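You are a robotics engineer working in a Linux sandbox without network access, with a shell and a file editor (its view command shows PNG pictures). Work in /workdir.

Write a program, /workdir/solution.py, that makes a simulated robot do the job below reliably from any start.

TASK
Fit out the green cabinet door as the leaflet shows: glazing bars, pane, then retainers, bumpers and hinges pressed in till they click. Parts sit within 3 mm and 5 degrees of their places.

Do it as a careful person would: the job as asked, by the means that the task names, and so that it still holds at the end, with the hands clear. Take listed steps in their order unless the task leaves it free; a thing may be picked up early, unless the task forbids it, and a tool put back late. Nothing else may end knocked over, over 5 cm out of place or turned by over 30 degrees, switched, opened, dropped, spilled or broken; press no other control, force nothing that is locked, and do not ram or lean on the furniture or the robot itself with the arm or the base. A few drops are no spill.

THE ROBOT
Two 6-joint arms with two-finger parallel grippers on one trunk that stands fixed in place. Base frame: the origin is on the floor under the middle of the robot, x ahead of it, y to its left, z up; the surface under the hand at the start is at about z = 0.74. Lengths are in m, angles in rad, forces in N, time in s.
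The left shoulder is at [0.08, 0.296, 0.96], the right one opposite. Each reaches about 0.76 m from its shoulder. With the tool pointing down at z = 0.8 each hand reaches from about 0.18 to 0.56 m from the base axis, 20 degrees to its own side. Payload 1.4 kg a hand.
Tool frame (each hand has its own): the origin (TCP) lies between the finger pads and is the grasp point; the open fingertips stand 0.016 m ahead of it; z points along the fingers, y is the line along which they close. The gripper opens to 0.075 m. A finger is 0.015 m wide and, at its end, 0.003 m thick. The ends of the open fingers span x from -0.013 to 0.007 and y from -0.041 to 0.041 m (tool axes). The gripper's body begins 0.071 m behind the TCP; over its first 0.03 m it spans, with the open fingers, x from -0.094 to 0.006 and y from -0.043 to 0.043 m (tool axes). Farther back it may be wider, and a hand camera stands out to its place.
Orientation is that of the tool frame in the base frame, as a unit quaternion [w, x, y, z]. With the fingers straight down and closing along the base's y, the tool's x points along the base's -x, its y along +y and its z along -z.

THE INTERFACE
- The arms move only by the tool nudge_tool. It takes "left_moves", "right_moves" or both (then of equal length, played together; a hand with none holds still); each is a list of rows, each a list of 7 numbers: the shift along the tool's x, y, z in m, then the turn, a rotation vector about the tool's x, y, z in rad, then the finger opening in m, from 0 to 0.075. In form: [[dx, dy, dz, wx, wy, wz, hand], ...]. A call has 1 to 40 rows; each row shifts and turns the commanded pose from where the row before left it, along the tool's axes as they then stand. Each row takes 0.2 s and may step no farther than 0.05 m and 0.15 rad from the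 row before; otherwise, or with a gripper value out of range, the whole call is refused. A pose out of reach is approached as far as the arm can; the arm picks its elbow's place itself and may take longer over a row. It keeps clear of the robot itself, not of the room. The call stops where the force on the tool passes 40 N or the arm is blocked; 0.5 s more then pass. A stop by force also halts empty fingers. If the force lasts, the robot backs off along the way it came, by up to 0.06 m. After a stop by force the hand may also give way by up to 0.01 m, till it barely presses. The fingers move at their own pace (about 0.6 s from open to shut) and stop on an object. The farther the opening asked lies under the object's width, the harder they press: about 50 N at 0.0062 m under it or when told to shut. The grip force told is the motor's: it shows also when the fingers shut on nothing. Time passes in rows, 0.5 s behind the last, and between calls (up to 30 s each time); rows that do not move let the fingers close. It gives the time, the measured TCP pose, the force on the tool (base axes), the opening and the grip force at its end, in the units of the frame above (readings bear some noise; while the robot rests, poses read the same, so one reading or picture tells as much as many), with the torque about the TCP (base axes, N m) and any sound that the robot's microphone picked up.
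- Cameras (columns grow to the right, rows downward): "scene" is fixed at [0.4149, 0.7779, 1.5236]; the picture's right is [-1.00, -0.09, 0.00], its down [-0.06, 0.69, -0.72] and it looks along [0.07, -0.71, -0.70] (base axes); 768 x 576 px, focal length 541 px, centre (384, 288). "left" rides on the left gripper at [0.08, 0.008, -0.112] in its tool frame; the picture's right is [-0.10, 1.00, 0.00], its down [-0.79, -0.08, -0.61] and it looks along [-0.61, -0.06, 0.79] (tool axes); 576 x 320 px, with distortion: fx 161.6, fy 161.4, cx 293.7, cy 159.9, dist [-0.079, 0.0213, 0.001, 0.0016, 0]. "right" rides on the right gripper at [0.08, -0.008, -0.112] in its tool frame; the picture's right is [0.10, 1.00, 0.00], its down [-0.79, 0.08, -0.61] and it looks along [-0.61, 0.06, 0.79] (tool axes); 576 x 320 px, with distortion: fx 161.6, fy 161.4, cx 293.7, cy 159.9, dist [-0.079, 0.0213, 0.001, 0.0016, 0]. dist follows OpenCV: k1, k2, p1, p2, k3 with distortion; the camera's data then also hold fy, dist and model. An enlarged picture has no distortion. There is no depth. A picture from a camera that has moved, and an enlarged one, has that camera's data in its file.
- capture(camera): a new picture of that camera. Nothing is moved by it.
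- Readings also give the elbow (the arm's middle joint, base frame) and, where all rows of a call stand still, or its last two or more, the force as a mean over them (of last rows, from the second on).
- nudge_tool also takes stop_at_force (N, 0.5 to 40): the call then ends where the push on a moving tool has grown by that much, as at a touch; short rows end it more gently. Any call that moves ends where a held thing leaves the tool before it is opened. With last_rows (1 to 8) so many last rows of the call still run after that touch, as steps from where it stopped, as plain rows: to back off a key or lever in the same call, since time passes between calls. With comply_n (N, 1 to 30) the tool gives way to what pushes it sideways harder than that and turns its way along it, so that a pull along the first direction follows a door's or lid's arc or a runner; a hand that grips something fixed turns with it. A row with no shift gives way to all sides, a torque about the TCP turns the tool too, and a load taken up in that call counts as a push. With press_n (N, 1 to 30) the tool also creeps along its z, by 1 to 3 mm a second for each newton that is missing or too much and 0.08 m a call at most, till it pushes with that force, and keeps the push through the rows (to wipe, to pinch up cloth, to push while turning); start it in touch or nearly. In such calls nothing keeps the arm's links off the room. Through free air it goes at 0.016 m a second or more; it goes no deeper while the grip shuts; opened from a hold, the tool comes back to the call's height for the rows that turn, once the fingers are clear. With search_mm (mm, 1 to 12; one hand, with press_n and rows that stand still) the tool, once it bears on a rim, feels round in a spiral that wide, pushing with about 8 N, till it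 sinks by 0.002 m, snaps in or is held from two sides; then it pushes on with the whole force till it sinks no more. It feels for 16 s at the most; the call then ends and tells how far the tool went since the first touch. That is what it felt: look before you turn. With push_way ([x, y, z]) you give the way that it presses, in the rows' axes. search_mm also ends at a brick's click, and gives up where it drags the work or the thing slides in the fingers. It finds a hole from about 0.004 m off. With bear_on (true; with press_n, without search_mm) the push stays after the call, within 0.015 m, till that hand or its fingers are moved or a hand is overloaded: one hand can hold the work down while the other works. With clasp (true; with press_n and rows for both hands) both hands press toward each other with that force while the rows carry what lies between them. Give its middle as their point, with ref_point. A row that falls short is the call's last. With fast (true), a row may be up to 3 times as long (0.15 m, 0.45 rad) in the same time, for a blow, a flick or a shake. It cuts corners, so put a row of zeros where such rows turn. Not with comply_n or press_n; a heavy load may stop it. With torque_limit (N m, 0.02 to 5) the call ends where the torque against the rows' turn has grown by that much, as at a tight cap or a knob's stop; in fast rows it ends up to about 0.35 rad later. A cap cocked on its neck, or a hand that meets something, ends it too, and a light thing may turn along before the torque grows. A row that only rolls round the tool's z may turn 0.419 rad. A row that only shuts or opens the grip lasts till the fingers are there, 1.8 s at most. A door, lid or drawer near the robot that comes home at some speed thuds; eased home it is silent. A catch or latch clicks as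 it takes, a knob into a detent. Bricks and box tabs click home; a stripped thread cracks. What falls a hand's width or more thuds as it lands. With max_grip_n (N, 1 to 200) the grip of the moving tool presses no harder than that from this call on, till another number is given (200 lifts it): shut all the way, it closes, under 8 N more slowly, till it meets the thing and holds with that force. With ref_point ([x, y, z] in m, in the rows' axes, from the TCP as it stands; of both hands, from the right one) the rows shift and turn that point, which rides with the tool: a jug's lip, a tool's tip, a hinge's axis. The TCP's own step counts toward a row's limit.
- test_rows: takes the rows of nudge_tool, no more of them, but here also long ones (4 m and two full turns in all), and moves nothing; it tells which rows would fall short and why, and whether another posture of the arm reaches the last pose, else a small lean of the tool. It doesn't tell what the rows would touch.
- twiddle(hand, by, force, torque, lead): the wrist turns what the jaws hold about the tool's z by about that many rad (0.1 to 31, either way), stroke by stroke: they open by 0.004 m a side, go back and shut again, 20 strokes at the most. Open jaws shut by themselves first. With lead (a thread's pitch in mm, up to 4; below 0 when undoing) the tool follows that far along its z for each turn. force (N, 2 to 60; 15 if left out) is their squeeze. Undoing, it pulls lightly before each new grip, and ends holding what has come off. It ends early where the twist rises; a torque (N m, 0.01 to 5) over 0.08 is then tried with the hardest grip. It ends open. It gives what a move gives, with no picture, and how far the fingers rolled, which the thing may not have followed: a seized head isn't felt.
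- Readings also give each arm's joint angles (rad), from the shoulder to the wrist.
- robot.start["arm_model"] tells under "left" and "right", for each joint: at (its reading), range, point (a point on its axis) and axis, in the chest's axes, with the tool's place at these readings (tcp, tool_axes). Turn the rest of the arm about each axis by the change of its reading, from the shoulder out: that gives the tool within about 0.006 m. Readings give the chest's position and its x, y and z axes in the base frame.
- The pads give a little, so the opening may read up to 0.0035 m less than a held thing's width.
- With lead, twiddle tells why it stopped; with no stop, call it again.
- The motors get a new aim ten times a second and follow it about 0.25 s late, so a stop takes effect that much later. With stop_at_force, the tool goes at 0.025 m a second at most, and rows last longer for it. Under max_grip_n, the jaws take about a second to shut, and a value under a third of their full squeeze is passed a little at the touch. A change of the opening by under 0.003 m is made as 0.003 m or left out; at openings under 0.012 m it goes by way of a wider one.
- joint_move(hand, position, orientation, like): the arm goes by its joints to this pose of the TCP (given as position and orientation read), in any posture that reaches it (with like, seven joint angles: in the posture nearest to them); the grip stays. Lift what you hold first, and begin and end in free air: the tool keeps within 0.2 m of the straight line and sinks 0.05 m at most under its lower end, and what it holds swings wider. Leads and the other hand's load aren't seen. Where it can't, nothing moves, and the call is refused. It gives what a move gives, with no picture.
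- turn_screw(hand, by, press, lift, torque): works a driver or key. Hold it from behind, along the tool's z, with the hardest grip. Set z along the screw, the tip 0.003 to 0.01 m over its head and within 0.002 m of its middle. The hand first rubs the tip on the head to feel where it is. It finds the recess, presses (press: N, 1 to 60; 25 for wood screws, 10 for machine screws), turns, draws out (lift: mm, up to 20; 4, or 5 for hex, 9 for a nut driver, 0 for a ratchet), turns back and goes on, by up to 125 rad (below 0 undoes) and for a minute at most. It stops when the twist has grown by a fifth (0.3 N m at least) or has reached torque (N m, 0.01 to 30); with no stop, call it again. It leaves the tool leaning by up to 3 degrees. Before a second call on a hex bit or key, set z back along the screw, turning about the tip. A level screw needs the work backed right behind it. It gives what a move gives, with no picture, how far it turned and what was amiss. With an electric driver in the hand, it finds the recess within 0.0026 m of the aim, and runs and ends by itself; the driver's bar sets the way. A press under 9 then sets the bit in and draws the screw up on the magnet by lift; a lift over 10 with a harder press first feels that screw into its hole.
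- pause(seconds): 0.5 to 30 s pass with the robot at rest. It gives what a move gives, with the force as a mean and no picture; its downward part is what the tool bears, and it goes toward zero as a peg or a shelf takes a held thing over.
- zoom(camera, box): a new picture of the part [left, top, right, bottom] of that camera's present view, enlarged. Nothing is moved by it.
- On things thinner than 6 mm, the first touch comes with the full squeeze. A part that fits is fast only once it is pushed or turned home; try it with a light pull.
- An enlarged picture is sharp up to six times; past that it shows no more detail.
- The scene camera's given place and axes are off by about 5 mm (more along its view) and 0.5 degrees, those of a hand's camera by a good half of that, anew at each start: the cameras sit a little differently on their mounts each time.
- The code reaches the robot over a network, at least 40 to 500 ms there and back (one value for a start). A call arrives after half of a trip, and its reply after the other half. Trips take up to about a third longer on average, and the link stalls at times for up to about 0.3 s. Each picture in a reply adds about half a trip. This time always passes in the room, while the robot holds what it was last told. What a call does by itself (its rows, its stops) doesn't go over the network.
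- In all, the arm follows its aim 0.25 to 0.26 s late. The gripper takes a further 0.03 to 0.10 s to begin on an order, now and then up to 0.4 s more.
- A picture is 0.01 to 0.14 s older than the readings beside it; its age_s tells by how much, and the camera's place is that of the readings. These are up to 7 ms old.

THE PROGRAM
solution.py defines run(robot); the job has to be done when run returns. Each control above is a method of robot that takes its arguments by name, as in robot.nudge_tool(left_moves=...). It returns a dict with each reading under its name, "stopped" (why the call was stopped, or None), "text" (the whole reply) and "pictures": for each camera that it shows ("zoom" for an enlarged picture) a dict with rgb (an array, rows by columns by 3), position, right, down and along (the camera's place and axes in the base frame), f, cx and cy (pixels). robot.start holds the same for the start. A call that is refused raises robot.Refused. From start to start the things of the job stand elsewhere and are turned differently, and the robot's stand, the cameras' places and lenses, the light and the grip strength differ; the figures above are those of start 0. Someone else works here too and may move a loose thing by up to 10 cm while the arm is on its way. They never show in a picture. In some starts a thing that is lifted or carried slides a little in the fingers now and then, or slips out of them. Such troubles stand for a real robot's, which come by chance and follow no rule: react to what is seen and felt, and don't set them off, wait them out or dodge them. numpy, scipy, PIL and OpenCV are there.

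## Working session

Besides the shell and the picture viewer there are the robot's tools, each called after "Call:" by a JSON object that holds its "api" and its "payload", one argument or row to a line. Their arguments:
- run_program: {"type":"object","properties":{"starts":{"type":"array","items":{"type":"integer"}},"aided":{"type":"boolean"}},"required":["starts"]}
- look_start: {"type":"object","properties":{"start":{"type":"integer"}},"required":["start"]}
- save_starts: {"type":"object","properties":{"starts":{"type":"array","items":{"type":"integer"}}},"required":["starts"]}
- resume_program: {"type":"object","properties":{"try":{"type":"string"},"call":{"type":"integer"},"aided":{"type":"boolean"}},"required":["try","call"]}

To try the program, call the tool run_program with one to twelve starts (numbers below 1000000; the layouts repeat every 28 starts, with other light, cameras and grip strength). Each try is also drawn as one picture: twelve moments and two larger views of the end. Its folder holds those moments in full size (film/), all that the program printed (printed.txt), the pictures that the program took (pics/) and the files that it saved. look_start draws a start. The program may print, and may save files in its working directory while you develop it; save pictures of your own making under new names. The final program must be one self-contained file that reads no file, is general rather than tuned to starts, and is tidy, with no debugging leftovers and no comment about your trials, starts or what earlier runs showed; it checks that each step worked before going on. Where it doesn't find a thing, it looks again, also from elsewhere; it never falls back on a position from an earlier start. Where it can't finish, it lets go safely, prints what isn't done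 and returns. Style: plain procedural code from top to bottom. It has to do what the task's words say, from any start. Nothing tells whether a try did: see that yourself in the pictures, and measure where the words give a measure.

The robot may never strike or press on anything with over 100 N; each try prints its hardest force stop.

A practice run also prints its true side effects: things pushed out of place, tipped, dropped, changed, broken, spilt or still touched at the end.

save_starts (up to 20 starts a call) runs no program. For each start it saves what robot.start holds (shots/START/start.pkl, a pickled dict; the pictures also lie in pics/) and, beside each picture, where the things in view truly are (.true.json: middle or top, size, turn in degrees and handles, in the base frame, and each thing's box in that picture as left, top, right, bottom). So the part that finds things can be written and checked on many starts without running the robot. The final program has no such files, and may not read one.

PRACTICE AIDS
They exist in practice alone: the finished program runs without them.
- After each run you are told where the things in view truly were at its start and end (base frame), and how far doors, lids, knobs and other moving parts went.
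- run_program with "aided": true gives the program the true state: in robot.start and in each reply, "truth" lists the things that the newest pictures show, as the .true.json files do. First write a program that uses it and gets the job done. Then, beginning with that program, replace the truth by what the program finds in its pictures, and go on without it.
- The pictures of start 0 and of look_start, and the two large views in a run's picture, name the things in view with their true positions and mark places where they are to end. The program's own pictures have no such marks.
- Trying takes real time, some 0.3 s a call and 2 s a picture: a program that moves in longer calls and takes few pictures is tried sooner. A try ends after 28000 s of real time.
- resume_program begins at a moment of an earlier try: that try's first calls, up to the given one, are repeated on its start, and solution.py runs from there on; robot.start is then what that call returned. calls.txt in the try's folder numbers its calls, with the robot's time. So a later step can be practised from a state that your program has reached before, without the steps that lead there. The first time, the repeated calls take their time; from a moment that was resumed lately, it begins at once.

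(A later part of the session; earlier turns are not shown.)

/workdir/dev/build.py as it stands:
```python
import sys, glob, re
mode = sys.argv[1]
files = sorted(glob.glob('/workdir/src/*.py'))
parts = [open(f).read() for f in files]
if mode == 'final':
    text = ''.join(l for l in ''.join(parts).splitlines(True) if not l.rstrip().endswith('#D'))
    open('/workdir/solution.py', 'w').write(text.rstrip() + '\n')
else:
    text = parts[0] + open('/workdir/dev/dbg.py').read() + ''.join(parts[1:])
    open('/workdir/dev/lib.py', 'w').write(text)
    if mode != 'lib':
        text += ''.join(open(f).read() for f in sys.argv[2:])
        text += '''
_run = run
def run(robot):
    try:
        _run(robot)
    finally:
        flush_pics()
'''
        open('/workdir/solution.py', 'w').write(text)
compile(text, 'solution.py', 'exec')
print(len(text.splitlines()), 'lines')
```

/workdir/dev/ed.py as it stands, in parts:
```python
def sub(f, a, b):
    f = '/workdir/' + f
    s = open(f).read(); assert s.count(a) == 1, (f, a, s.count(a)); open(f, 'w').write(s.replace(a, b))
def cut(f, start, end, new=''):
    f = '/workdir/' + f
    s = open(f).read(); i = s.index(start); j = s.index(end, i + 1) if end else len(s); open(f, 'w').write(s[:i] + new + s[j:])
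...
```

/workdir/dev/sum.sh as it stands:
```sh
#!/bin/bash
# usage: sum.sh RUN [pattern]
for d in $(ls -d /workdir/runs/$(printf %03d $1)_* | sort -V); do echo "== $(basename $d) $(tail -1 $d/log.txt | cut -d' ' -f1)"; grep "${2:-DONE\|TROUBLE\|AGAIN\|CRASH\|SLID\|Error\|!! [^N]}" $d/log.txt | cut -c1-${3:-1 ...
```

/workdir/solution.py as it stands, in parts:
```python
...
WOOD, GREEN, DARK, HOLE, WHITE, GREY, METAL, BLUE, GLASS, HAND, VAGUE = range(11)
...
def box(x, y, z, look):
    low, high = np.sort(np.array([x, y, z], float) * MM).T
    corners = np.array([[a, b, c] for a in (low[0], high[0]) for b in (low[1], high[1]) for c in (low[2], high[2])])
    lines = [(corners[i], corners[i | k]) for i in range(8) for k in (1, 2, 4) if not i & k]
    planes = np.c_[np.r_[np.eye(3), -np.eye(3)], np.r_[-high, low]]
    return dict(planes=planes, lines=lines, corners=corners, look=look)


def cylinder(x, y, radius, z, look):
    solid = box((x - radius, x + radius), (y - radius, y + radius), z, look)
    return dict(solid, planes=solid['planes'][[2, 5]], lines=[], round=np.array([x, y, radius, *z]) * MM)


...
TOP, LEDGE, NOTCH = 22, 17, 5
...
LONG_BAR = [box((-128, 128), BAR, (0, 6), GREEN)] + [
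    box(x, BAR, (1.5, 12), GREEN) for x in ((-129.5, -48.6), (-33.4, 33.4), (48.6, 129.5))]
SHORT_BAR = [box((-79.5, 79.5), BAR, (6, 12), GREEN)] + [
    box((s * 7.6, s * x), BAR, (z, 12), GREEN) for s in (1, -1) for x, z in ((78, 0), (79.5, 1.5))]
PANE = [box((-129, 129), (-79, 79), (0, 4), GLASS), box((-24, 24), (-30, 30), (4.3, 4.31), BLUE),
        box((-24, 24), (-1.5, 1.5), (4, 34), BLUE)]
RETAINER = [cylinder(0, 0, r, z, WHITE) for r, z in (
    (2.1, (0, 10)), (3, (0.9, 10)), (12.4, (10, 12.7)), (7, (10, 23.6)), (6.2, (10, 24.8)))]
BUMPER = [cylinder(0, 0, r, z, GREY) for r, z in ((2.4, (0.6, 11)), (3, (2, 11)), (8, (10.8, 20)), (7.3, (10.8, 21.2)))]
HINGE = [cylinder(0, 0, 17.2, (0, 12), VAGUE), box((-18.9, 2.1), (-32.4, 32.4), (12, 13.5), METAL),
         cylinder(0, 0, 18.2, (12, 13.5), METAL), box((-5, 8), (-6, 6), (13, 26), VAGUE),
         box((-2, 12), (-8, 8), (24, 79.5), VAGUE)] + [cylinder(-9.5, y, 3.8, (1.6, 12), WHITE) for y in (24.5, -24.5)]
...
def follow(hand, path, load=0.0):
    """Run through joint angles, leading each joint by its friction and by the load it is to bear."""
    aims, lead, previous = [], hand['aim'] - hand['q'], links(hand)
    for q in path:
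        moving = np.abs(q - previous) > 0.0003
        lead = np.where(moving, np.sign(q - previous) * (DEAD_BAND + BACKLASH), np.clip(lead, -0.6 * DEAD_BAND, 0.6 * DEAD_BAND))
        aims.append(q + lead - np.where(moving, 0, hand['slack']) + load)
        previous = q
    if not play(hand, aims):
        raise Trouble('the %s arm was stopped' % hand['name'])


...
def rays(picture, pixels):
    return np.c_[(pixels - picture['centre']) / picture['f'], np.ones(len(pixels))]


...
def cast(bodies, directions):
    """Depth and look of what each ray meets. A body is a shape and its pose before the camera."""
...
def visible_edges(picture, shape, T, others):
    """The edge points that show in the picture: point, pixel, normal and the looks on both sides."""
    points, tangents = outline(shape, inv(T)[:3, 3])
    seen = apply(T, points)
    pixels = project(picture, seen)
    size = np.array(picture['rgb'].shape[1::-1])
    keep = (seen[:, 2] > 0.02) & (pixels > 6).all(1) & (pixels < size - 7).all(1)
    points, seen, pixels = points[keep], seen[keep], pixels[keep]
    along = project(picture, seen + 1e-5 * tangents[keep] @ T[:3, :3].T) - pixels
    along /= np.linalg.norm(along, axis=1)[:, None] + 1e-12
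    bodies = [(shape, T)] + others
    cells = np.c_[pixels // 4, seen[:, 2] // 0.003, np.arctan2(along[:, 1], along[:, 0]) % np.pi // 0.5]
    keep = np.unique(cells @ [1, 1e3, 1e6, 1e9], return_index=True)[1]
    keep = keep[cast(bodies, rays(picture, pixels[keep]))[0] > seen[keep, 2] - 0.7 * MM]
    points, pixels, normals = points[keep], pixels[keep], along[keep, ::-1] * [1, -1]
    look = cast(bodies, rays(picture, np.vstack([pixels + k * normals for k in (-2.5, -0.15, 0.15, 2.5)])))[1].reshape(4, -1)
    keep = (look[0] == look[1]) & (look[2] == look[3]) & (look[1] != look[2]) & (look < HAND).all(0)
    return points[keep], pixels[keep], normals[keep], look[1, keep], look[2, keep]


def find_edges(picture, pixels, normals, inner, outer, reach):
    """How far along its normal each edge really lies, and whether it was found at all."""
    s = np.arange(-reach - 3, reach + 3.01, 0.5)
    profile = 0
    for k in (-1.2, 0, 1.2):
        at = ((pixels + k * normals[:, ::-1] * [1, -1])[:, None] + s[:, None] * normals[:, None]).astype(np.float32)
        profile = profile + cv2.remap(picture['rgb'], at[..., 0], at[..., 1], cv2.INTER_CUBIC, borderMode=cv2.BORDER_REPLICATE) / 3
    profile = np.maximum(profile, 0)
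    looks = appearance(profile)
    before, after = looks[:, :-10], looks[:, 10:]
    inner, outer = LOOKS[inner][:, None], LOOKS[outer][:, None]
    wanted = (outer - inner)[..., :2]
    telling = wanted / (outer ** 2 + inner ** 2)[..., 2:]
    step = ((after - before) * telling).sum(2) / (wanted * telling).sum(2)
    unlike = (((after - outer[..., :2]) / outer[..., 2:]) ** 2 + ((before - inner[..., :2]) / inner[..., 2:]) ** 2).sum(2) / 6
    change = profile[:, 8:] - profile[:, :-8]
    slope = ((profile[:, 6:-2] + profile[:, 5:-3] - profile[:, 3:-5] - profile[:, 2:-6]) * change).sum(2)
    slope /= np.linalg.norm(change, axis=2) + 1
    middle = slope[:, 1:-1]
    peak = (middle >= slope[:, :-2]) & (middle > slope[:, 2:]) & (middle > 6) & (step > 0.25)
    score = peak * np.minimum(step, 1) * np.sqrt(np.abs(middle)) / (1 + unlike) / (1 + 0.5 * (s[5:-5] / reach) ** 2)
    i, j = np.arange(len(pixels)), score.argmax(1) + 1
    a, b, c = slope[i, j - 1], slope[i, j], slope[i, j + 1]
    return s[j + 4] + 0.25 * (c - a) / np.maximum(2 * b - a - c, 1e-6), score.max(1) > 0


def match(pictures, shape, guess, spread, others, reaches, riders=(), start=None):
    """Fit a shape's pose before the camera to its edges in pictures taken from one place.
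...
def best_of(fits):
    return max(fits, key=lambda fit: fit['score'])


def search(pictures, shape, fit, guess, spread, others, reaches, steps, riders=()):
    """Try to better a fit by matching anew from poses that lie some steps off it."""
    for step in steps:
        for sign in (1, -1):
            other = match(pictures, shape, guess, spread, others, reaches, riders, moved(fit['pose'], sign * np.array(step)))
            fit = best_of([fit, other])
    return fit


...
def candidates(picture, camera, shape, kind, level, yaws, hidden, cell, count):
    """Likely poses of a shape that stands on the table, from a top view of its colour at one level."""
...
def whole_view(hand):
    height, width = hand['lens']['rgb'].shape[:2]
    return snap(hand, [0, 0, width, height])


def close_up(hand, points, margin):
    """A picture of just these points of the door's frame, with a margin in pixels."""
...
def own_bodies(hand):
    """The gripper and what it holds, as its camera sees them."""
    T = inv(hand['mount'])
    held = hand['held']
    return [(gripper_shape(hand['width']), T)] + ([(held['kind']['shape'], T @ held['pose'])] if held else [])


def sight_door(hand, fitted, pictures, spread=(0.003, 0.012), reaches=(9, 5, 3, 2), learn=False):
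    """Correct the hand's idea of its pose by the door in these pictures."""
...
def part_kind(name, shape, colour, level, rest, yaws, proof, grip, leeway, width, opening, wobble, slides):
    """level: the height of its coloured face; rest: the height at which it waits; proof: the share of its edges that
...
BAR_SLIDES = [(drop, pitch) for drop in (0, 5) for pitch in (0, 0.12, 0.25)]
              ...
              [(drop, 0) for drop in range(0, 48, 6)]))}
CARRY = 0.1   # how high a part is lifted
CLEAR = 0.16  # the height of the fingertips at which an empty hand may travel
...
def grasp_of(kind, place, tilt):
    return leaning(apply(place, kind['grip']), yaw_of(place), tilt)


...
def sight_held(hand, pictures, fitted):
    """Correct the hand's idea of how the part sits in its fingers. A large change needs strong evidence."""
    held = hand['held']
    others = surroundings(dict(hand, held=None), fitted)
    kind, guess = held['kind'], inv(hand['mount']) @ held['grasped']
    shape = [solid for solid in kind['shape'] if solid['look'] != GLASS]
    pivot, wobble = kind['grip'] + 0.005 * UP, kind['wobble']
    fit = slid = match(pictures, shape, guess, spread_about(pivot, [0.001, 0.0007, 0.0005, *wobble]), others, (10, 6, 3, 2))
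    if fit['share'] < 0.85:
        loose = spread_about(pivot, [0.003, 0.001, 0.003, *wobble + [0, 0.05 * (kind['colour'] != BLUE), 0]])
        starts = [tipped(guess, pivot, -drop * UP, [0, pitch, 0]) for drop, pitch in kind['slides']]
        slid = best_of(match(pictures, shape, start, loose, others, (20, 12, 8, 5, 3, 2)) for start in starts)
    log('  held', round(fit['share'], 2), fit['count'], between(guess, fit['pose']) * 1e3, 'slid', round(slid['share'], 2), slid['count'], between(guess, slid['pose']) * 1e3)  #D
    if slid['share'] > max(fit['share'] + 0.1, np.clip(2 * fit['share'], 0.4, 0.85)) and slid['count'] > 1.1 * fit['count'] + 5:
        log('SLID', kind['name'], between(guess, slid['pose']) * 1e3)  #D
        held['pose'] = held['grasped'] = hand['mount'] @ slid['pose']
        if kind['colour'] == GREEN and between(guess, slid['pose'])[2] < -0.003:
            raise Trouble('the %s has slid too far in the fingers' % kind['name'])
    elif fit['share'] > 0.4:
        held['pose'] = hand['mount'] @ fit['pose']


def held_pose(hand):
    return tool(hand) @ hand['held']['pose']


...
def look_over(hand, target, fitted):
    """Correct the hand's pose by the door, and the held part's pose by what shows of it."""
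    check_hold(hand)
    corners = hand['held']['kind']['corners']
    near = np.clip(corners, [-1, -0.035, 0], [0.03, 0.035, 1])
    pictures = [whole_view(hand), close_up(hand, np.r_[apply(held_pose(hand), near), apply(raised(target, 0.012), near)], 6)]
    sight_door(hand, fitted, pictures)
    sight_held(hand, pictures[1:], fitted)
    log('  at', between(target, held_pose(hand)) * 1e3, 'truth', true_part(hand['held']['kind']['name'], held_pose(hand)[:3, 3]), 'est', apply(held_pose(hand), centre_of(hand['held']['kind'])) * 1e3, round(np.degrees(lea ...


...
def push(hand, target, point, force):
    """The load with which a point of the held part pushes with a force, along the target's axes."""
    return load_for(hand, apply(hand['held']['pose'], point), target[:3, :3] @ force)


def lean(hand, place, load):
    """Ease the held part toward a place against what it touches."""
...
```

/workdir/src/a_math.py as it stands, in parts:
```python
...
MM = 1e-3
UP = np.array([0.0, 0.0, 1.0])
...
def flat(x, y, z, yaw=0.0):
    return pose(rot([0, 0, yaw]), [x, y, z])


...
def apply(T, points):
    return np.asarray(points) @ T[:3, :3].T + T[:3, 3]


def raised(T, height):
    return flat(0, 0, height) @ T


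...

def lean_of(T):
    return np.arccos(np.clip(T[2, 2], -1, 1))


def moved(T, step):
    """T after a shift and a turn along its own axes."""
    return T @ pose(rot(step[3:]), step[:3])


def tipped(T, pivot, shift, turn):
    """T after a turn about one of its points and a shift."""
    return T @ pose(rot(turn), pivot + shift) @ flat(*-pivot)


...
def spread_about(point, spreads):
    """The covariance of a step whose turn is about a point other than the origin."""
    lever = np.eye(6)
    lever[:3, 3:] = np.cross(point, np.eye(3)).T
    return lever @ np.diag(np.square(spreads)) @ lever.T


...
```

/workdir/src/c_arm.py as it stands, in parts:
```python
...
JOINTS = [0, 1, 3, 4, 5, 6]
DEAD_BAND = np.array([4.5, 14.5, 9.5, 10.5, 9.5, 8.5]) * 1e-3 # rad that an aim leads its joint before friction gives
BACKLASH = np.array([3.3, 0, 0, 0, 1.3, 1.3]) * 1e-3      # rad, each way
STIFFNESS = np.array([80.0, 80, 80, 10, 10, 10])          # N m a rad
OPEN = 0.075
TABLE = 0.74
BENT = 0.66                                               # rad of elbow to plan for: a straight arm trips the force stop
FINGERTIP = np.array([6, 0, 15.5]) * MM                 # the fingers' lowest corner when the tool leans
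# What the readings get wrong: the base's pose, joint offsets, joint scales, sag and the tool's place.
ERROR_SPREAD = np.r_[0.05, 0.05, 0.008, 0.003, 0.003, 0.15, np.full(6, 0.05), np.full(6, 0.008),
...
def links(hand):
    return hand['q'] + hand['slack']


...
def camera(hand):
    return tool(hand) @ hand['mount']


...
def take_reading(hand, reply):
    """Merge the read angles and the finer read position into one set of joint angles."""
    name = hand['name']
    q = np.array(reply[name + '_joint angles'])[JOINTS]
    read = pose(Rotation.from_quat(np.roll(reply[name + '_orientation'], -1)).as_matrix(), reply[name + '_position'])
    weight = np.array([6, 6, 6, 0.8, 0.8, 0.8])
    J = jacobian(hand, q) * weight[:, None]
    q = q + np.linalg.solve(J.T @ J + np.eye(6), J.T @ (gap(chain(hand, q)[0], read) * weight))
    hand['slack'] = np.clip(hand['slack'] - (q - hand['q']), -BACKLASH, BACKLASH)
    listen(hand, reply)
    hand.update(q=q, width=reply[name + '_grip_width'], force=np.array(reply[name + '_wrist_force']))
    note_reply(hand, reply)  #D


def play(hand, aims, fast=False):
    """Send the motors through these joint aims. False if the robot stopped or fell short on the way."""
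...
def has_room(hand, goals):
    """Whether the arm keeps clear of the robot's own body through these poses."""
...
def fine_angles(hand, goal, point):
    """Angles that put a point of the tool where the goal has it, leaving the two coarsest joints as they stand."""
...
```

```bash
cd /workdir; dev/sum.sh 36 "MOVE\|STAGED\|PICK\|DONE\|TROUBLE\|AGAIN\|SLID\|thud\|force on\|CRASH\|!! [^N]" 150
```

```text
== 036_start59 307/408s
27/41s MOVE long bar [-204. 281.1 0. ] -11
28/41s PICK left long bar [-16.2 247.8 -1. ] yaw -2 tilt 29
53/78s STAGED [-204.9 281.5 0. ] -200 280 6 y-12 t0
73/99s PICK left long bar [-199.1 284.6 0.3] yaw -12 tilt 18
97/139s STAGED [-182.4 -2.8 0. ] -182 -4 6 y-90 t0
98/139s PICK left long bar [-182.4 -2.8 0. ] yaw -90 tilt 29
146/198s DONE long bar 0 1 11 y-90 t0
149/204s MOVE short bar [-220.6 294.5 0. ] -9
150/204s PICK left short bar [-20.6 204. -1. ] yaw 0 tilt 29
175/241s STAGED [-219.5 293.5 0. ] -214 291 6 y-99 t0
181/246s PICK left short bar [-80. 342.3 -0.3] yaw 6 tilt 35
228/309s DONE short bar -1 -40 11 y-90 t0
241/324s PICK left short bar [-218.8 292.8 -0. ] yaw -9 tilt 29
307/408s DONE short bar -1 42 11 y-90 t0
== 036_start60 353/482s
27/43s MOVE long bar [-215.9 295.3 0. ] 9
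28/43s PICK left long bar [1.2 243.7 -0.9] yaw 1 tilt 29
56/86s STAGED [-217.2 295.3 0. ] -218 295 6 y9 t0
67/91s PICK left long bar [-219.9 300. -0.5] yaw 9 tilt 8
93/135s STAGED [-183.9 -1.9 0. ] -183 -1 6 y-90 t0
94/135s PICK left long bar [-183.9 -1.9 0. ] yaw -90 tilt 34
151/209s DONE long bar 0 -1 11 y-90 t0
154/215s MOVE short bar [-216.4 273.9 0. ] 7
155/215s PICK left short bar [-52.2 373.9 -0.1] yaw -3 tilt 29
180/253s STAGED [-217. 273.3 0. ] -218 273 6 y-83 t0
186/259s PICK left short bar [-35.3 307.7 -0.1] yaw 4 tilt 38
238/331s DONE short bar 0 -41 11 y-90 t0
251/346s PICK left short bar [-220.7 278.4 -0.5] yaw 7 tilt 33
311/429s AGAIN
315/433s SLID short bar [-1.4 -0.3 1.1 3. 80.6 -2.2]
353/482s DONE short bar 0 41 11 y-90 t0
== 036_start62 305/409s
28/42s MOVE long bar [-199. 298.5 0. ] -6
29/42s PICK left long bar [-46.6 236.9 -1. ] yaw 1 tilt 29
42/62s  !! stopped in row 4 (left hand): the held thing left the tool; the commanded pose is now the measured one []
42/62s SETUP TROUBLE a part slipped out of the left hand
51/70s PICK left long bar [-45.2 236.4 -0.8] yaw 1 tilt 41
118/158s DONE long bar 0 1 11 y-90 t0
121/164s MOVE short bar [-238.4 294.1 0. ] -3
122/164s PICK left short bar [-52.4 302.8 -0.4] yaw -3 tilt 29
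146/200s STAGED [-236.9 293.1 0. ] -235 292 6 y-94 t0
152/206s PICK left short bar [-36.9 351.7 -0.4] yaw 4 tilt 40
216/291s DONE short bar -1 -40 11 y-90 t0
231/305s PICK left short bar [-238.3 293.9 -0.6] yaw -4 tilt 18
255/346s STAGED [-186.4 0.3 0. ] -186 3 6 y-180 t0
256/346s PICK left short bar [-186.4 0.3 0. ] yaw -90 tilt 29
305/409s DONE short bar 0 41 11 y-90 t0
== 036_start64 375/501s
27/41s MOVE long bar [-219. 273.8 0. ] -6
28/41s PICK left long bar [1.2 230.6 -0.8] yaw 1 tilt 29
57/84s STAGED [-218.4 273.3 0. ] -215 274 6 y-6 t0
73/100s PICK left long bar [-219.8 275.4 -0.5] yaw -6 tilt 8
116/163s STAGED [-184.2 -1.4 0. ] -183 -3 6 y-90 t0
117/163s PICK left long bar [-184.2 -1.4 0. ] yaw -90 tilt 38
182/245s DONE long bar 0 0 11 y-90 t0
185/251s MOVE short bar [-227.8 253.8 0. ] 10
186/251s PICK left short bar [-39.6 305.5 -0.4] yaw 4 tilt 29
210/287s STAGED [-226.7 253.2 0. ] -224 253 6 y-81 t0
216/293s PICK left short bar [-55.7 357.1 -0.1] yaw -3 tilt 39
276/372s DONE short bar 0 -41 11 y-90 t0
289/387s PICK left short bar [-228.4 253.9 -0.4] yaw 9 tilt 29
313/426s STAGED [-184.8 -0.8 0. ] -185 -1 6 y-180 t0
314/426s PICK left short bar [-184.8 -0.8 0. ] yaw -90 tilt 29
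375/501s DONE short bar -1 42 11 y-90 t0
== 036_start67 347/475s
27/43s MOVE long bar [-224.2 285.2 0. ] -1
28/43s PICK left long bar [-128.5 260. -0.9] yaw 2 tilt 29
53/80s STAGED [-224.6 285.3 0. ] -225 284 6 y-1 t0
63/86s PICK left long bar [-227.3 285.6 0. ] yaw -1 tilt 8
86/125s STAGED [-185.  0.2 0. ] -185 0 6 y-90 t0
87/125s PICK left long bar [-185.  0.2 0. ] yaw -90 tilt 37
139/194s DONE long bar 0 0 11 y-90 t0
142/200s MOVE short bar [-238.8 283.6 0. ] -3
143/200s PICK left short bar [9.1 222.2 -0.3] yaw 3 tilt 29
167/238s STAGED [-237. 282.4 0. ] -235 281 6 y-93 t0
173/244s PICK left short bar [-63.6 343.3 -0.3] yaw -11 tilt 38
234/328s DONE short bar 0 -40 11 y-90 t0
249/342s PICK left short bar [-239.6 283.8 -0.2] yaw -3 tilt 18
275/386s STAGED [-183.5 -1.3 0. ] -184 0 6 y180 t0
276/386s PICK left short bar [-183.5 -1.3 0. ] yaw -90 tilt 29
347/475s DONE short bar -1 41 11 y-90 t0
== 036_start68 346/520s
28/46s MOVE long bar [-216.6 278.9 0. ] -4
29/46s PICK left long bar [-15.7 245.4 -0.9] yaw 4 tilt 29
56/91s STAGED [-217.6 279.7 0. ] -217 280 6 y-4 t0
72/108s PICK left long bar [-219.3 283.1 -0.3] yaw -4 tilt 8
95/151s STAGED [-183.8 -1.6 0. ] -183 -2 6 y-90 t0
96/151s PICK left long bar [-183.8 -1.6 0. ] yaw -90 tilt 35
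149/228s DONE long bar 0 0 11 y-90 t0
152/234s MOVE short bar [-243.1 307.1 0. ] -18
153/234s PICK left short bar [-38. 370.1 -0.3] yaw -17 tilt 29
177/275s STAGED [-244. 306.1 0. ] -244 306 6 y-108 t0
183/281s PICK left short bar [-25.5 299.2 -0.1] yaw 8 tilt 38
241/368s DONE short bar -1 -41 11 y-90 t0
256/384s PICK left short bar [-246.2 308.4 -0. ] yaw -18 tilt 18
279/426s STAGED [-185.1 -2.1 0. ] -185 -2 6 y180 t0
280/426s PICK left short bar [-185.1 -2.1 0. ] yaw -90 tilt 29
346/520s DONE short bar -1 41 11 y-90 t0
```

```bash
cd /workdir; python3 dev/build.py final; awk '{ if (length($0) > 120) n++; if (length($0) > 130) m++; if (length($0)>mx) mx=length($0) } END {print n, m, mx}' solution.py; python3 -m pyflakes solution.py 2>&1 | head; python3 - <<'EOF'
import ast, re, collections
src = open('/workdir/solution.py').read()
tree = ast.parse(src)
names = collections.Counter(n.id for n in ast.walk(tree) if isinstance(n, ast.Name) and isinstance(n.ctx, ast.Load))
for n in tree.body:
    if isinstance(n, ast.FunctionDef) and names[n.name] == 0: print('unused fn', n.name)
    if isinstance(n, ast.Assign):
        for t in ast.walk(n.targets[0]):
            if isinstance(t, ast.Name) and names[t.id] == 0: print('unused const', t.id)
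for n in ast.walk(tree):
    if isinstance(n, ast.FunctionDef):
        loads = {k.id for k in ast.walk(n) if isinstance(k, ast.Name) and isinstance(k.ctx, ast.Load)}
        stores = {k.id for k in ast.walk(n) if isinstance(k, ast.Name) and isinstance(k.ctx, ast.Store)} | {a.arg for a in n.args.args}
        if stores - loads - {'_'}: print(n.name, stores - loads - {'_'})
keys = collections.Counter(re.findall(r"\['(\w+)'\]", src))
kws = set(k.arg for n in ast.walk(tree) if isinstance(n, ast.Call) and (getattr(n.func, 'id', '') == 'dict' or getattr(n.func, 'attr', '') == 'update') for k in n.keywords)
print('keys never read', [k for k in kws if keys[k] == 0])
EOF
grep -n "dbg\|DBG\|log(\|truth" solution.py | grep -v "np.log" | head
```

```text
1369 lines
23 5 135
python3.13: No module named pyflakes
unused fn lean_of
unused fn run
near_down {'rub'}
keys never read ['force']
```

```bash
cd /workdir; grep -n '.\{121,\}' src/*.py | grep -v '#D$' | cut -c1-190
```

```text
src/b_shapes.py:50:        shape += [box((s * 80, s * 130), (-180, 180), (0.8, TOP), GREEN), box((-130, 130), (s * 130, s * 180), (0.8, TOP), GREEN),
src/b_shapes.py:51:                  box((s * 72, s * 80), (-130, 130), (0.8, NOTCH), GREEN), box((-80, 80), (s * 122, s * 130), (0.8, NOTCH), GREEN)]
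src/b_shapes.py:58:        shape += [cylinder(x, y, 17.55, face, HOLE)] + [cylinder(x - 9.5, y + d, 4.05, face, HOLE) for d in (24.5, -24.5)]
src/c_arm.py:9:BENT = 0.66                                               # rad of elbow to plan for: a straight arm trips the force stop
src/c_arm.py:200:        lead = np.where(moving, np.sign(q - previous) * (DEAD_BAND + BACKLASH), np.clip(lead, -0.6 * DEAD_BAND, 0.6 * DEAD_BAND))
src/c_arm.py:292:    high, low = (np.r_[fine_angles(hand, raised(goal, height), point)[:4], links(hand)[4:]] for height in (above + 0.004, -below))
src/d_see.py:90:    look = cast(bodies, rays(picture, np.vstack([pixels + k * normals for k in (-2.5, -0.15, 0.15, 2.5)])))[1].reshape(4, -1)
src/d_see.py:101:        profile = profile + cv2.remap(picture['rgb'], at[..., 0], at[..., 1], cv2.INTER_CUBIC, borderMode=cv2.BORDER_REPLICATE) / 3
src/d_see.py:109:    unlike = (((after - outer[..., :2]) / outer[..., 2:]) ** 2 + ((before - inner[..., :2]) / inner[..., 2:]) ** 2).sum(2) / 6
src/d_see.py:169:            other = match(pictures, shape, guess, spread, others, reaches, riders, moved(fit['pose'], sign * np.array(step)))
src/e_look.py:120:    for view in ((0.40, 0.06, 1.0, -30, 12), (0.36, 0.10, 0.96, -20, 20), (0.42, 0.2, 1.0, -50, 20), (0.40, 0.3, 1.0, 0, 15)):
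src/f_pick.py:15:    part_kind('long bar', LONG_BAR, GREEN, 12, 0, range(0, 180, 3), 0.56, (-70, 0, 2), (5, 2.5, 2.5), 14, 23, (8, 6, 8), BAR_SLIDES),
src/f_pick.py:16:    part_kind('short bar', SHORT_BAR, GREEN, 12, 0, range(0, 180, 4), 0.45, (-30, 0, 2), (5, 2.5, 2.5), 14, 23, (8, 6, 8), BAR_SLIDES),
src/f_pick.py:19:    part_kind('retainer', RETAINER, WHITE, 20, 6, [0], 0.3, (-2.3, 0, 14), (3.3, 2.5, 2.5), 14, 21, (80, 30, 0.1), [(0, 0), (4, 0)]),
src/f_pick.py:20:    part_kind('bumper', BUMPER, GREY, 24, 6, [0], 0.3, (-2.3, 0, 13.5), (3.3, 2.5, 2.5), 16, 24, (60, 30, 0.1), [(0, 0), (4, 0)]),
src/f_pick.py:63:    """The place of a loose part of this kind: the clearest bar or the nearest fitting, or after some mishaps another."""
src/f_pick.py:69:        for place, score in candidates(picture, camera(hand), kind['shape'], kind['colour'], kind['level'], kind['yaws'],
src/f_pick.py:109:            if tilt and has_room(hand, [grasp_of(kind, place @ flat(-0.015, 0, height), tilt) for height in (CARRY, -0.01)]):
src/f_pick.py:121:    fit = slid = match(pictures, shape, guess, spread_about(pivot, [0.001, 0.0007, 0.0005, *wobble]), others, (10, 6, 3, 2))
src/f_pick.py:127:    if slid['share'] > max(fit['share'] + 0.1, np.clip(2 * fit['share'], 0.4, 0.85)) and slid['count'] > 1.1 * fit['count'] + 5:
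src/g_fit.py:13:    pictures = [whole_view(hand), close_up(hand, np.r_[apply(held_pose(hand), near), apply(raised(target, 0.012), near)], 6)]
src/g_fit.py:113:        # The short bars come down tipped, which shifts their laps outward, so leave this bar on the far side of its play.
src/g_fit.py:128:        lean(hand, tipped(target, corners[0], 0.001 * inward, tip), push(hand, target, corners[0], force * inward - 1.1 * UP))
```

```bash
cd /workdir; cp -r src /tmp/src_before_wrap; cat dev/ed.py; cd dev; PYTHONPATH=. python3 - <<'EOF'
from ed import *
A = '/workdir/src/a_math.py'
sub(A, '''def lean_of(T):
    return np.arccos(np.clip(T[2, 2], -1, 1))


''', '')
open('/workdir/dev/dbg.py', 'a').write('''def lean_of(T):
    return np.arccos(np.clip(T[2, 2], -1, 1))


''')
sub(C, ", force=np.array(reply[name + '_wrist_force']))", ")")
sub(B, '''        shape += [box((s * 80, s * 130), (-180, 180), (0.8, TOP), GREEN), box((-130, 130), (s * 130, s * 180), (0.8, TOP), GREEN),
                  box((s * 72, s * 80), (-130, 130), (0.8, NOTCH), GREEN), box((-80, 80), (s * 122, s * 130), (0.8, NOTCH), GREEN)]
''', '''        shape += [box((s * 80, s * 130), (-180, 180), (0.8, TOP), GREEN),
                  box((-130, 130), (s * 130, s * 180), (0.8, TOP), GREEN),
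                  box((s * 72, s * 80), (-130, 130), (0.8, NOTCH), GREEN),
                  box((-80, 80), (s * 122, s * 130), (0.8, NOTCH), GREEN)]
''')
sub(B, '''        shape += [cylinder(x, y, 17.55, face, HOLE)] + [cylinder(x - 9.5, y + d, 4.05, face, HOLE) for d in (24.5, -24.5)]
''', '''        shape += [cylinder(x, y, 17.55, face, HOLE)]
        shape += [cylinder(x - 9.5, y + d, 4.05, face, HOLE) for d in (24.5, -24.5)]
''')
cut(C, "DEAD_BAND = np.array", "# What the readings get wrong", '''DEAD_BAND = np.array([4.5, 14.5, 9.5, 10.5, 9.5, 8.5]) * 1e-3  # rad that an aim leads its joint before friction gives
BACKLASH = np.array([3.3, 0, 0, 0, 1.3, 1.3]) * 1e-3  # rad, each way
STIFFNESS = np.array([80.0, 80, 80, 10, 10, 10])  # N m a rad
OPEN = 0.075
TABLE = 0.74
BENT = 0.66  # rad of elbow to plan for: a straight arm trips the force stop
FINGERTIP = np.array([6, 0, 15.5]) * MM  # the fingers' lowest corner when the tool leans
''')
sub(C, '''        lead = np.where(moving, np.sign(q - previous) * (DEAD_BAND + BACKLASH), np.clip(lead, -0.6 * DEAD_BAND, 0.6 * DEAD_BAND))
''', '''        resting = np.clip(lead, -0.6 * DEAD_BAND, 0.6 * DEAD_BAND)
        lead = np.where(moving, np.sign(q - previous) * (DEAD_BAND + BACKLASH), resting)
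''')
sub(C, '''    high, low = (np.r_[fine_angles(hand, raised(goal, height), point)[:4], links(hand)[4:]] for height in (above + 0.004, -below))
''', '''    high, low = (np.r_[fine_angles(hand, raised(goal, height), point)[:4], links(hand)[4:]]
                 for height in (above + 0.004, -below))
''')
sub(D, '''    look = cast(bodies, rays(picture, np.vstack([pixels + k * normals for k in (-2.5, -0.15, 0.15, 2.5)])))[1].reshape(4, -1)
''', '''    beside = np.vstack([pixels + k * normals for k in (-2.5, -0.15, 0.15, 2.5)])
    look = cast(bodies, rays(picture, beside))[1].reshape(4, -1)
''')
sub(D, '''        profile = profile + cv2.remap(picture['rgb'], at[..., 0], at[..., 1], cv2.INTER_CUBIC, borderMode=cv2.BORDER_REPLICATE) / 3
''', '''        strip = cv2.remap(picture['rgb'], at[..., 0], at[..., 1], cv2.INTER_CUBIC, borderMode=cv2.BORDER_REPLICATE)
        profile = profile + strip / 3
''')
sub(D, '''    unlike = (((after - outer[..., :2]) / outer[..., 2:]) ** 2 + ((before - inner[..., :2]) / inner[..., 2:]) ** 2).sum(2) / 6
''', '''    unlike = (((after - outer[..., :2]) / outer[..., 2:]) ** 2
              + ((before - inner[..., :2]) / inner[..., 2:]) ** 2).sum(2) / 6
''')
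sub(D, '''            other = match(pictures, shape, guess, spread, others, reaches, riders, moved(fit['pose'], sign * np.array(step)))
            fit = best_of([fit, other])
''', '''            start = moved(fit['pose'], sign * np.array(step))
            fit = best_of([fit, match(pictures, shape, guess, spread, others, reaches, riders, start)])
''')
sub(E, '''    for view in ((0.40, 0.06, 1.0, -30, 12), (0.36, 0.10, 0.96, -20, 20), (0.42, 0.2, 1.0, -50, 20), (0.40, 0.3, 1.0, 0, 15)):
''', '''    for view in ((0.40, 0.06, 1.0, -30, 12), (0.36, 0.10, 0.96, -20, 20),
                 (0.42, 0.2, 1.0, -50, 20), (0.40, 0.3, 1.0, 0, 15)):
''')
cut(F, "    part_kind('long bar'", "CARRY = 0.1", '''    part_kind('long bar', LONG_BAR, GREEN, level=12, rest=0, yaws=range(0, 180, 3), proof=0.56, grip=(-70, 0, 2),
              leeway=(5, 2.5, 2.5), width=14, opening=23, wobble=(8, 6, 8), slides=BAR_SLIDES),
    part_kind('short bar', SHORT_BAR, GREEN, level=12, rest=0, yaws=range(0, 180, 4), proof=0.45, grip=(-30, 0, 2),
              leeway=(5, 2.5, 2.5), width=14, opening=23, wobble=(8, 6, 8), slides=BAR_SLIDES),
    part_kind('pane', PANE, BLUE, level=4, rest=0, yaws=range(0, 180, 10), proof=0.8, grip=(0, 0, 9),
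              leeway=(4, 2.5, 3.5), width=3, opening=24, wobble=(8, 6, 8), slides=[(d, 0) for d in range(0, 24, 4)]),
    part_kind('retainer', RETAINER, WHITE, level=20, rest=6, yaws=[0], proof=0.3, grip=(-2.3, 0, 14),
              leeway=(3.3, 2.5, 2.5), width=14, opening=21, wobble=(80, 30, 0.1), slides=[(0, 0), (4, 0)]),
    part_kind('bumper', BUMPER, GREY, level=24, rest=6, yaws=[0], proof=0.3, grip=(-2.3, 0, 13.5),
              leeway=(3.3, 2.5, 2.5), width=16, opening=24, wobble=(60, 30, 0.1), slides=[(0, 0), (4, 0)]),
    part_kind('hinge', HINGE, METAL, level=13.5, rest=0, yaws=range(0, 360, 12), proof=0.3, grip=(4, 0, 36),
              leeway=(4, 2.5, 6), width=18, opening=30, wobble=(10, 10, 10), slides=[(d, 0) for d in range(0, 48, 6)]))}
''')
sub(F, '''"""The place of a loose part of this kind: the clearest bar or the nearest fitting, or after some mishaps another."""''',
 '''"""The place of a loose part of this kind: the clearest bar or the nearest fitting, or after mishaps another."""''')
sub(F, '''        for place, score in candidates(picture, camera(hand), kind['shape'], kind['colour'], kind['level'], kind['yaws'],
                                       own_bodies(hand), 0.002, 6):
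''', '''        for place, score in candidates(picture, camera(hand), kind['shape'], kind['colour'], kind['level'],
                                       kind['yaws'], own_bodies(hand), 0.002, 6):
''')
sub(F, '''            if tilt and has_room(hand, [grasp_of(kind, place @ flat(-0.015, 0, height), tilt) for height in (CARRY, -0.01)]):
''', '''            if tilt and has_room(hand, [grasp_of(kind, place @ flat(-0.015, 0, z), tilt) for z in (CARRY, -0.01)]):
''')
sub(F, '''    fit = slid = match(pictures, shape, guess, spread_about(pivot, [0.001, 0.0007, 0.0005, *wobble]), others, (10, 6, 3, 2))
''', '''    tight = spread_about(pivot, [0.001, 0.0007, 0.0005, *wobble])
    fit = slid = match(pictures, shape, guess, tight, others, (10, 6, 3, 2))
''')
sub(F, '''    if slid['share'] > max(fit['share'] + 0.1, np.clip(2 * fit['share'], 0.4, 0.85)) and slid['count'] > 1.1 * fit['count'] + 5:
''', '''    needed = max(fit['share'] + 0.1, np.clip(2 * fit['share'], 0.4, 0.85))
    if slid['share'] > needed and slid['count'] > 1.1 * fit['count'] + 5:
''')
sub(G, '''    pictures = [whole_view(hand), close_up(hand, np.r_[apply(held_pose(hand), near), apply(raised(target, 0.012), near)], 6)]
''', '''    points = np.r_[apply(held_pose(hand), near), apply(raised(target, 0.012), near)]
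    pictures = [whole_view(hand), close_up(hand, points, 6)]
''')
sub(G, '''        # The short bars come down tipped, which shifts their laps outward, so leave this bar on the far side of its play.
''', '''        # The short bars come down tipped, which shifts their laps outward: leave this bar on the far side of its play.
''')
sub(G, '''        lean(hand, tipped(target, corners[0], 0.001 * inward, tip), push(hand, target, corners[0], force * inward - 1.1 * UP))
''', '''        load = push(hand, target, corners[0], force * inward - 1.1 * UP)
        lean(hand, tipped(target, corners[0], 0.001 * inward, tip), load)
''')
EOF
cd ..; python3 dev/build.py final; grep -n '.\{121,\}' solution.py | cut -c1-150; sed -n 1,20p src/c_arm.py
```

```text
def sub(f, a, b):
    f = '/workdir/' + f
    s = open(f).read(); assert s.count(a) == 1, (f, a, s.count(a)); open(f, 'w').write(s.replace(a, b))
def cut(f, start, end, new=''):
    f = '/workdir/' + f
    s = open(f).read(); i = s.index(start); j = s.index(end, i + 1) if end else len(s); open(f, 'w').write(s[:i] + new + s[j:])
B,C,D,E,F,G,H=['src/%s.py'%n for n in ('b_shapes','c_arm','d_see','e_look','f_pick','g_fit','h_run')]
1369 lines
145:        shape += [box((s * 80, s * 130), (-180, 180), (0.8, TOP), GREEN), box((-130, 130), (s * 130, s * 180), (0.8, TOP), GREEN),
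146:                  box((s * 72, s * 80), (-130, 130), (0.8, NOTCH), GREEN), box((-80, 80), (s * 122, s * 130), (0.8, NOTCH), GREEN)]
153:        shape += [cylinder(x, y, 17.55, face, HOLE)] + [cylinder(x - 9.5, y + d, 4.05, face, HOLE) for d in (24.5, -24.5)]
182:BENT = 0.66                                               # rad of elbow to plan for: a straight arm trips the force stop
371:        lead = np.where(moving, np.sign(q - previous) * (DEAD_BAND + BACKLASH), np.clip(lead, -0.6 * DEAD_BAND, 0.6 * DEAD_BAND))
461:    high, low = (np.r_[fine_angles(hand, raised(goal, height), point)[:4], links(hand)[4:]] for height in (above + 0.004, -below))
558:    look = cast(bodies, rays(picture, np.vstack([pixels + k * normals for k in (-2.5, -0.15, 0.15, 2.5)])))[1].reshape(4, -1)
569:        profile = profile + cv2.remap(picture['rgb'], at[..., 0], at[..., 1], cv2.INTER_CUBIC, borderMode=cv2.BORDER_REPLICATE) / 3
577:    unlike = (((after - outer[..., :2]) / outer[..., 2:]) ** 2 + ((before - inner[..., :2]) / inner[..., 2:]) ** 2).sum(2) / 6
636:            other = match(pictures, shape, guess, spread, others, reaches, riders, moved(fit['pose'], sign * np.array(step)))
802:    for view in ((0.40, 0.06, 1.0, -30, 12), (0.36, 0.10, 0.96, -20, 20), (0.42, 0.2, 1.0, -50, 20), (0.40, 0.3, 1.0, 0, 15)):
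864:    part_kind('long bar', LONG_BAR, GREEN, 12, 0, range(0, 180, 3), 0.56, (-70, 0, 2), (5, 2.5, 2.5), 14, 23, (8, 6, 8), BAR_SLIDES),
865:    part_kind('short bar', SHORT_BAR, GREEN, 12, 0, range(0, 180, 4), 0.45, (-30, 0, 2), (5, 2.5, 2.5), 14, 23, (8, 6, 8), BAR_SLIDES),
868:    part_kind('retainer', RETAINER, WHITE, 20, 6, [0], 0.3, (-2.3, 0, 14), (3.3, 2.5, 2.5), 14, 21, (80, 30, 0.1), [(0, 0), (4, 0)]),
869:    part_kind('bumper', BUMPER, GREY, 24, 6, [0], 0.3, (-2.3, 0, 13.5), (3.3, 2.5, 2.5), 16, 24, (60, 30, 0.1), [(0, 0), (4, 0)]),
911:    """The place of a loose part of this kind: the clearest bar or the nearest fitting, or after some mishaps another."""
917:        for place, score in candidates(picture, camera(hand), kind['shape'], kind['colour'], kind['level'], kind['yaws'],
957:            if tilt and has_room(hand, [grasp_of(kind, place @ flat(-0.015, 0, height), tilt) for height in (CARRY, -0.01)]):
969:    fit = slid = match(pictures, shape, guess, spread_about(pivot, [0.001, 0.0007, 0.0005, *wobble]), others, (10, 6, 3, 2))
974:    if slid['share'] > max(fit['share'] + 0.1, np.clip(2 * fit['share'], 0.4, 0.85)) and slid['count'] > 1.1 * fit['count'] + 5:
1073:    pictures = [whole_view(hand), close_up(hand, np.r_[apply(held_pose(hand), near), apply(raised(target, 0.012), near)], 6)]
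1169:        # The short bars come down tipped, which shifts their laps outward, so leave this bar on the far side of its play.
1182:        lean(hand, tipped(target, corners[0], 0.001 * inward, tip), push(hand, target, corners[0], force * inward - 1.1 * UP))
# ---------------------------------------------------------------- the arms

JOINTS = [0, 1, 3, 4, 5, 6]
DEAD_BAND = np.array([4.5, 14.5, 9.5, 10.5, 9.5, 8.5]) * 1e-3 # rad that an aim leads its joint before friction gives
BACKLASH = np.array([3.3, 0, 0, 0, 1.3, 1.3]) * 1e-3      # rad, each way
STIFFNESS = np.array([80.0, 80, 80, 10, 10, 10])          # N m a rad
OPEN = 0.075
TABLE = 0.74
BENT = 0.66                                               # rad of elbow to plan for: a straight arm trips the force stop
FINGERTIP = np.array([6, 0, 15.5]) * MM                 # the fingers' lowest corner when the tool leans
# What the readings get wrong: the base's pose, joint offsets, joint scales, sag and the tool's place.
ERROR_SPREAD = np.r_[0.05, 0.05, 0.008, 0.003, 0.003, 0.15, np.full(6, 0.05), np.full(6, 0.008),
                     0.01, 0.015, 0.01, 0.005, np.full(3, 0.002)]


def make_hand(robot, name):
    model = robot.start['arm_model'][name]
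    chest = np.array(robot.start['chest position'])
    axes = np.array(model['axis'])[JOINTS]
    home = from_axes(model['tool_axes'], model['tcp'] + chest)Traceback (most recent call last):
  File "<stdin>", line 3, in <module>
  File "/workdir/dev/ed.py", line 3, in sub
    s = open(f).read(); assert s.count(a) == 1, (f, a, s.count(a)); open(f, 'w').write(s.replace(a, b))
        ~~~~^^^
FileNotFoundError: [Errno 2] No such file or directory: '/workdir//workdir/src/a_math.py'
```

```bash
ls -t /tmp/bash_jobs.$UID/ | head -3; ls /tmp/bash_jobs.$UID/$(ls -t /tmp/bash_jobs.$UID/ | sed -n 2p)
```

```text
062da1b59d14
062da1b59d14
```

```bash
cd /workdir/dev; cat > /tmp/wrap.py <<'EOF'
from ed import *
A = 'src/a_math.py'
sub(A, '''def lean_of(T):
    return np.arccos(np.clip(T[2, 2], -1, 1))


''', '')
open('/workdir/dev/dbg.py', 'a').write('''def lean_of(T):
    return np.arccos(np.clip(T[2, 2], -1, 1))


''')
sub(C, ", force=np.array(reply[name + '_wrist_force']))", ")")
sub(B, "(0.8, TOP), GREEN), box((-130, 130)", "(0.8, TOP), GREEN),\n                  box((-130, 130)")
sub(B, "(0.8, NOTCH), GREEN), box((-80, 80)", "(0.8, NOTCH), GREEN),\n                  box((-80, 80)")
sub(B, "17.55, face, HOLE)] + [cyl", "17.55, face, HOLE)]\n        shape += [cyl")
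cut(C, "DEAD_BAND = np.array", "# What the readings get wrong", '''DEAD_BAND = np.array([4.5, 14.5, 9.5, 10.5, 9.5, 8.5]) * 1e-3  # rad that an aim leads its joint before friction gives
BACKLASH = np.array([3.3, 0, 0, 0, 1.3, 1.3]) * 1e-3  # rad, each way
STIFFNESS = np.array([80.0, 80, 80, 10, 10, 10])  # N m a rad
OPEN = 0.075
TABLE = 0.74
BENT = 0.66  # rad of elbow to plan for: a straight arm trips the force stop
FINGERTIP = np.array([6, 0, 15.5]) * MM  # the fingers' lowest corner when the tool leans
''')
cut(C, "        lead = np.where(moving", "        aims.append", '''        resting = np.clip(lead, -0.6 * DEAD_BAND, 0.6 * DEAD_BAND)
        lead = np.where(moving, np.sign(q - previous) * (DEAD_BAND + BACKLASH), resting)
''')
sub(C, "links(hand)[4:]] for height in (above", "links(hand)[4:]]\n                 for height in (above")
cut(D, "    look = cast(bodies, rays(picture, np.vstack(", "    keep = (look[0]", '''    beside = np.vstack([pixels + k * normals for k in (-2.5, -0.15, 0.15, 2.5)])
    look = cast(bodies, rays(picture, beside))[1].reshape(4, -1)
''')
cut(D, "        profile = profile + cv2.remap", "    profile = np.maximum", '''        strip = cv2.remap(picture['rgb'], at[..., 0], at[..., 1], cv2.INTER_CUBIC, borderMode=cv2.BORDER_REPLICATE)
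        profile = profile + strip / 3
''')
sub(D, "outer[..., 2:]) ** 2 + ((before", "outer[..., 2:]) ** 2\n              + ((before")
cut(D, "            other = match(pictures", "    return fit\n", '''            start = moved(fit['pose'], sign * np.array(step))
            fit = best_of([fit, match(pictures, shape, guess, spread, others, reaches, riders, start)])
''')
sub(E, "0.96, -20, 20), (0.42, 0.2", "0.96, -20, 20),\n                 (0.42, 0.2")
cut(F, "    part_kind('long bar'", "CARRY = 0.1", '''    part_kind('long bar', LONG_BAR, GREEN, level=12, rest=0, yaws=range(0, 180, 3), proof=0.56, grip=(-70, 0, 2),
              leeway=(5, 2.5, 2.5), width=14, opening=23, wobble=(8, 6, 8), slides=BAR_SLIDES),
    part_kind('short bar', SHORT_BAR, GREEN, level=12, rest=0, yaws=range(0, 180, 4), proof=0.45, grip=(-30, 0, 2),
              leeway=(5, 2.5, 2.5), width=14, opening=23, wobble=(8, 6, 8), slides=BAR_SLIDES),
    part_kind('pane', PANE, BLUE, level=4, rest=0, yaws=range(0, 180, 10), proof=0.8, grip=(0, 0, 9),
              leeway=(4, 2.5, 3.5), width=3, opening=24, wobble=(8, 6, 8), slides=[(d, 0) for d in range(0, 24, 4)]),
    part_kind('retainer', RETAINER, WHITE, level=20, rest=6, yaws=[0], proof=0.3, grip=(-2.3, 0, 14),
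              leeway=(3.3, 2.5, 2.5), width=14, opening=21, wobble=(80, 30, 0.1), slides=[(0, 0), (4, 0)]),
    part_kind('bumper', BUMPER, GREY, level=24, rest=6, yaws=[0], proof=0.3, grip=(-2.3, 0, 13.5),
              leeway=(3.3, 2.5, 2.5), width=16, opening=24, wobble=(60, 30, 0.1), slides=[(0, 0), (4, 0)]),
    part_kind('hinge', HINGE, METAL, level=13.5, rest=0, yaws=range(0, 360, 12), proof=0.3, grip=(4, 0, 36),
              leeway=(4, 2.5, 6), width=18, opening=30, wobble=(10, 10, 10), slides=[(d, 0) for d in range(0, 48, 6)]))}
''')
sub(F, 'or after some mishaps another', 'or after mishaps another')
sub(F, "kind['level'], kind['yaws'],\n                                       own_bodies", "kind['level'],\n                                       kind['yaws'], own_bodies")
sub(F, "flat(-0.015, 0, height), tilt) for height in (CARRY", "flat(-0.015, 0, z), tilt) for z in (CARRY")
cut(F, "    fit = slid = match(", "    if fit['share'] < 0.85", '''    tight = spread_about(pivot, [0.001, 0.0007, 0.0005, *wobble])
    fit = slid = match(pictures, shape, guess, tight, others, (10, 6, 3, 2))
''')
sub(F, "    if slid['share'] > max(fit['share'] + 0.1, np.clip(2 * fit['share'], 0.4, 0.85)) and", "    needed = max(fit['share'] + 0.1, np.clip(2 * fit['share'], 0.4, 0.85))\n    if slid['share'] > needed and")
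cut(G, "    pictures = [whole_view(hand), close_up(hand, np.r_[", "    sight_door(hand, fitted, pictures)", '''    points = np.r_[apply(held_pose(hand), near), apply(raised(target, 0.012), near)]
    pictures = [whole_view(hand), close_up(hand, points, 6)]
''')
sub(G, "laps outward, so leave this", "laps outward: leave this")
sub(G, '''        lean(hand, tipped(target, corners[0], 0.001 * inward, tip), push(hand, target, corners[0], force * inward - 1.1 * UP))
''', '''        load = push(hand, target, corners[0], force * inward - 1.1 * UP)
        lean(hand, tipped(target, corners[0], 0.001 * inward, tip), load)
''')
EOF
PYTHONPATH=. python3 /tmp/wrap.py; cd ..; python3 dev/build.py final; grep -n '.\{121,\}' solution.py | cut -c1-150; diff -r /tmp/src_before_wrap src | grep -c '^[<>]'; python3 dev/build.py dev
```

```text
1382 lines
89
1497 lines
```

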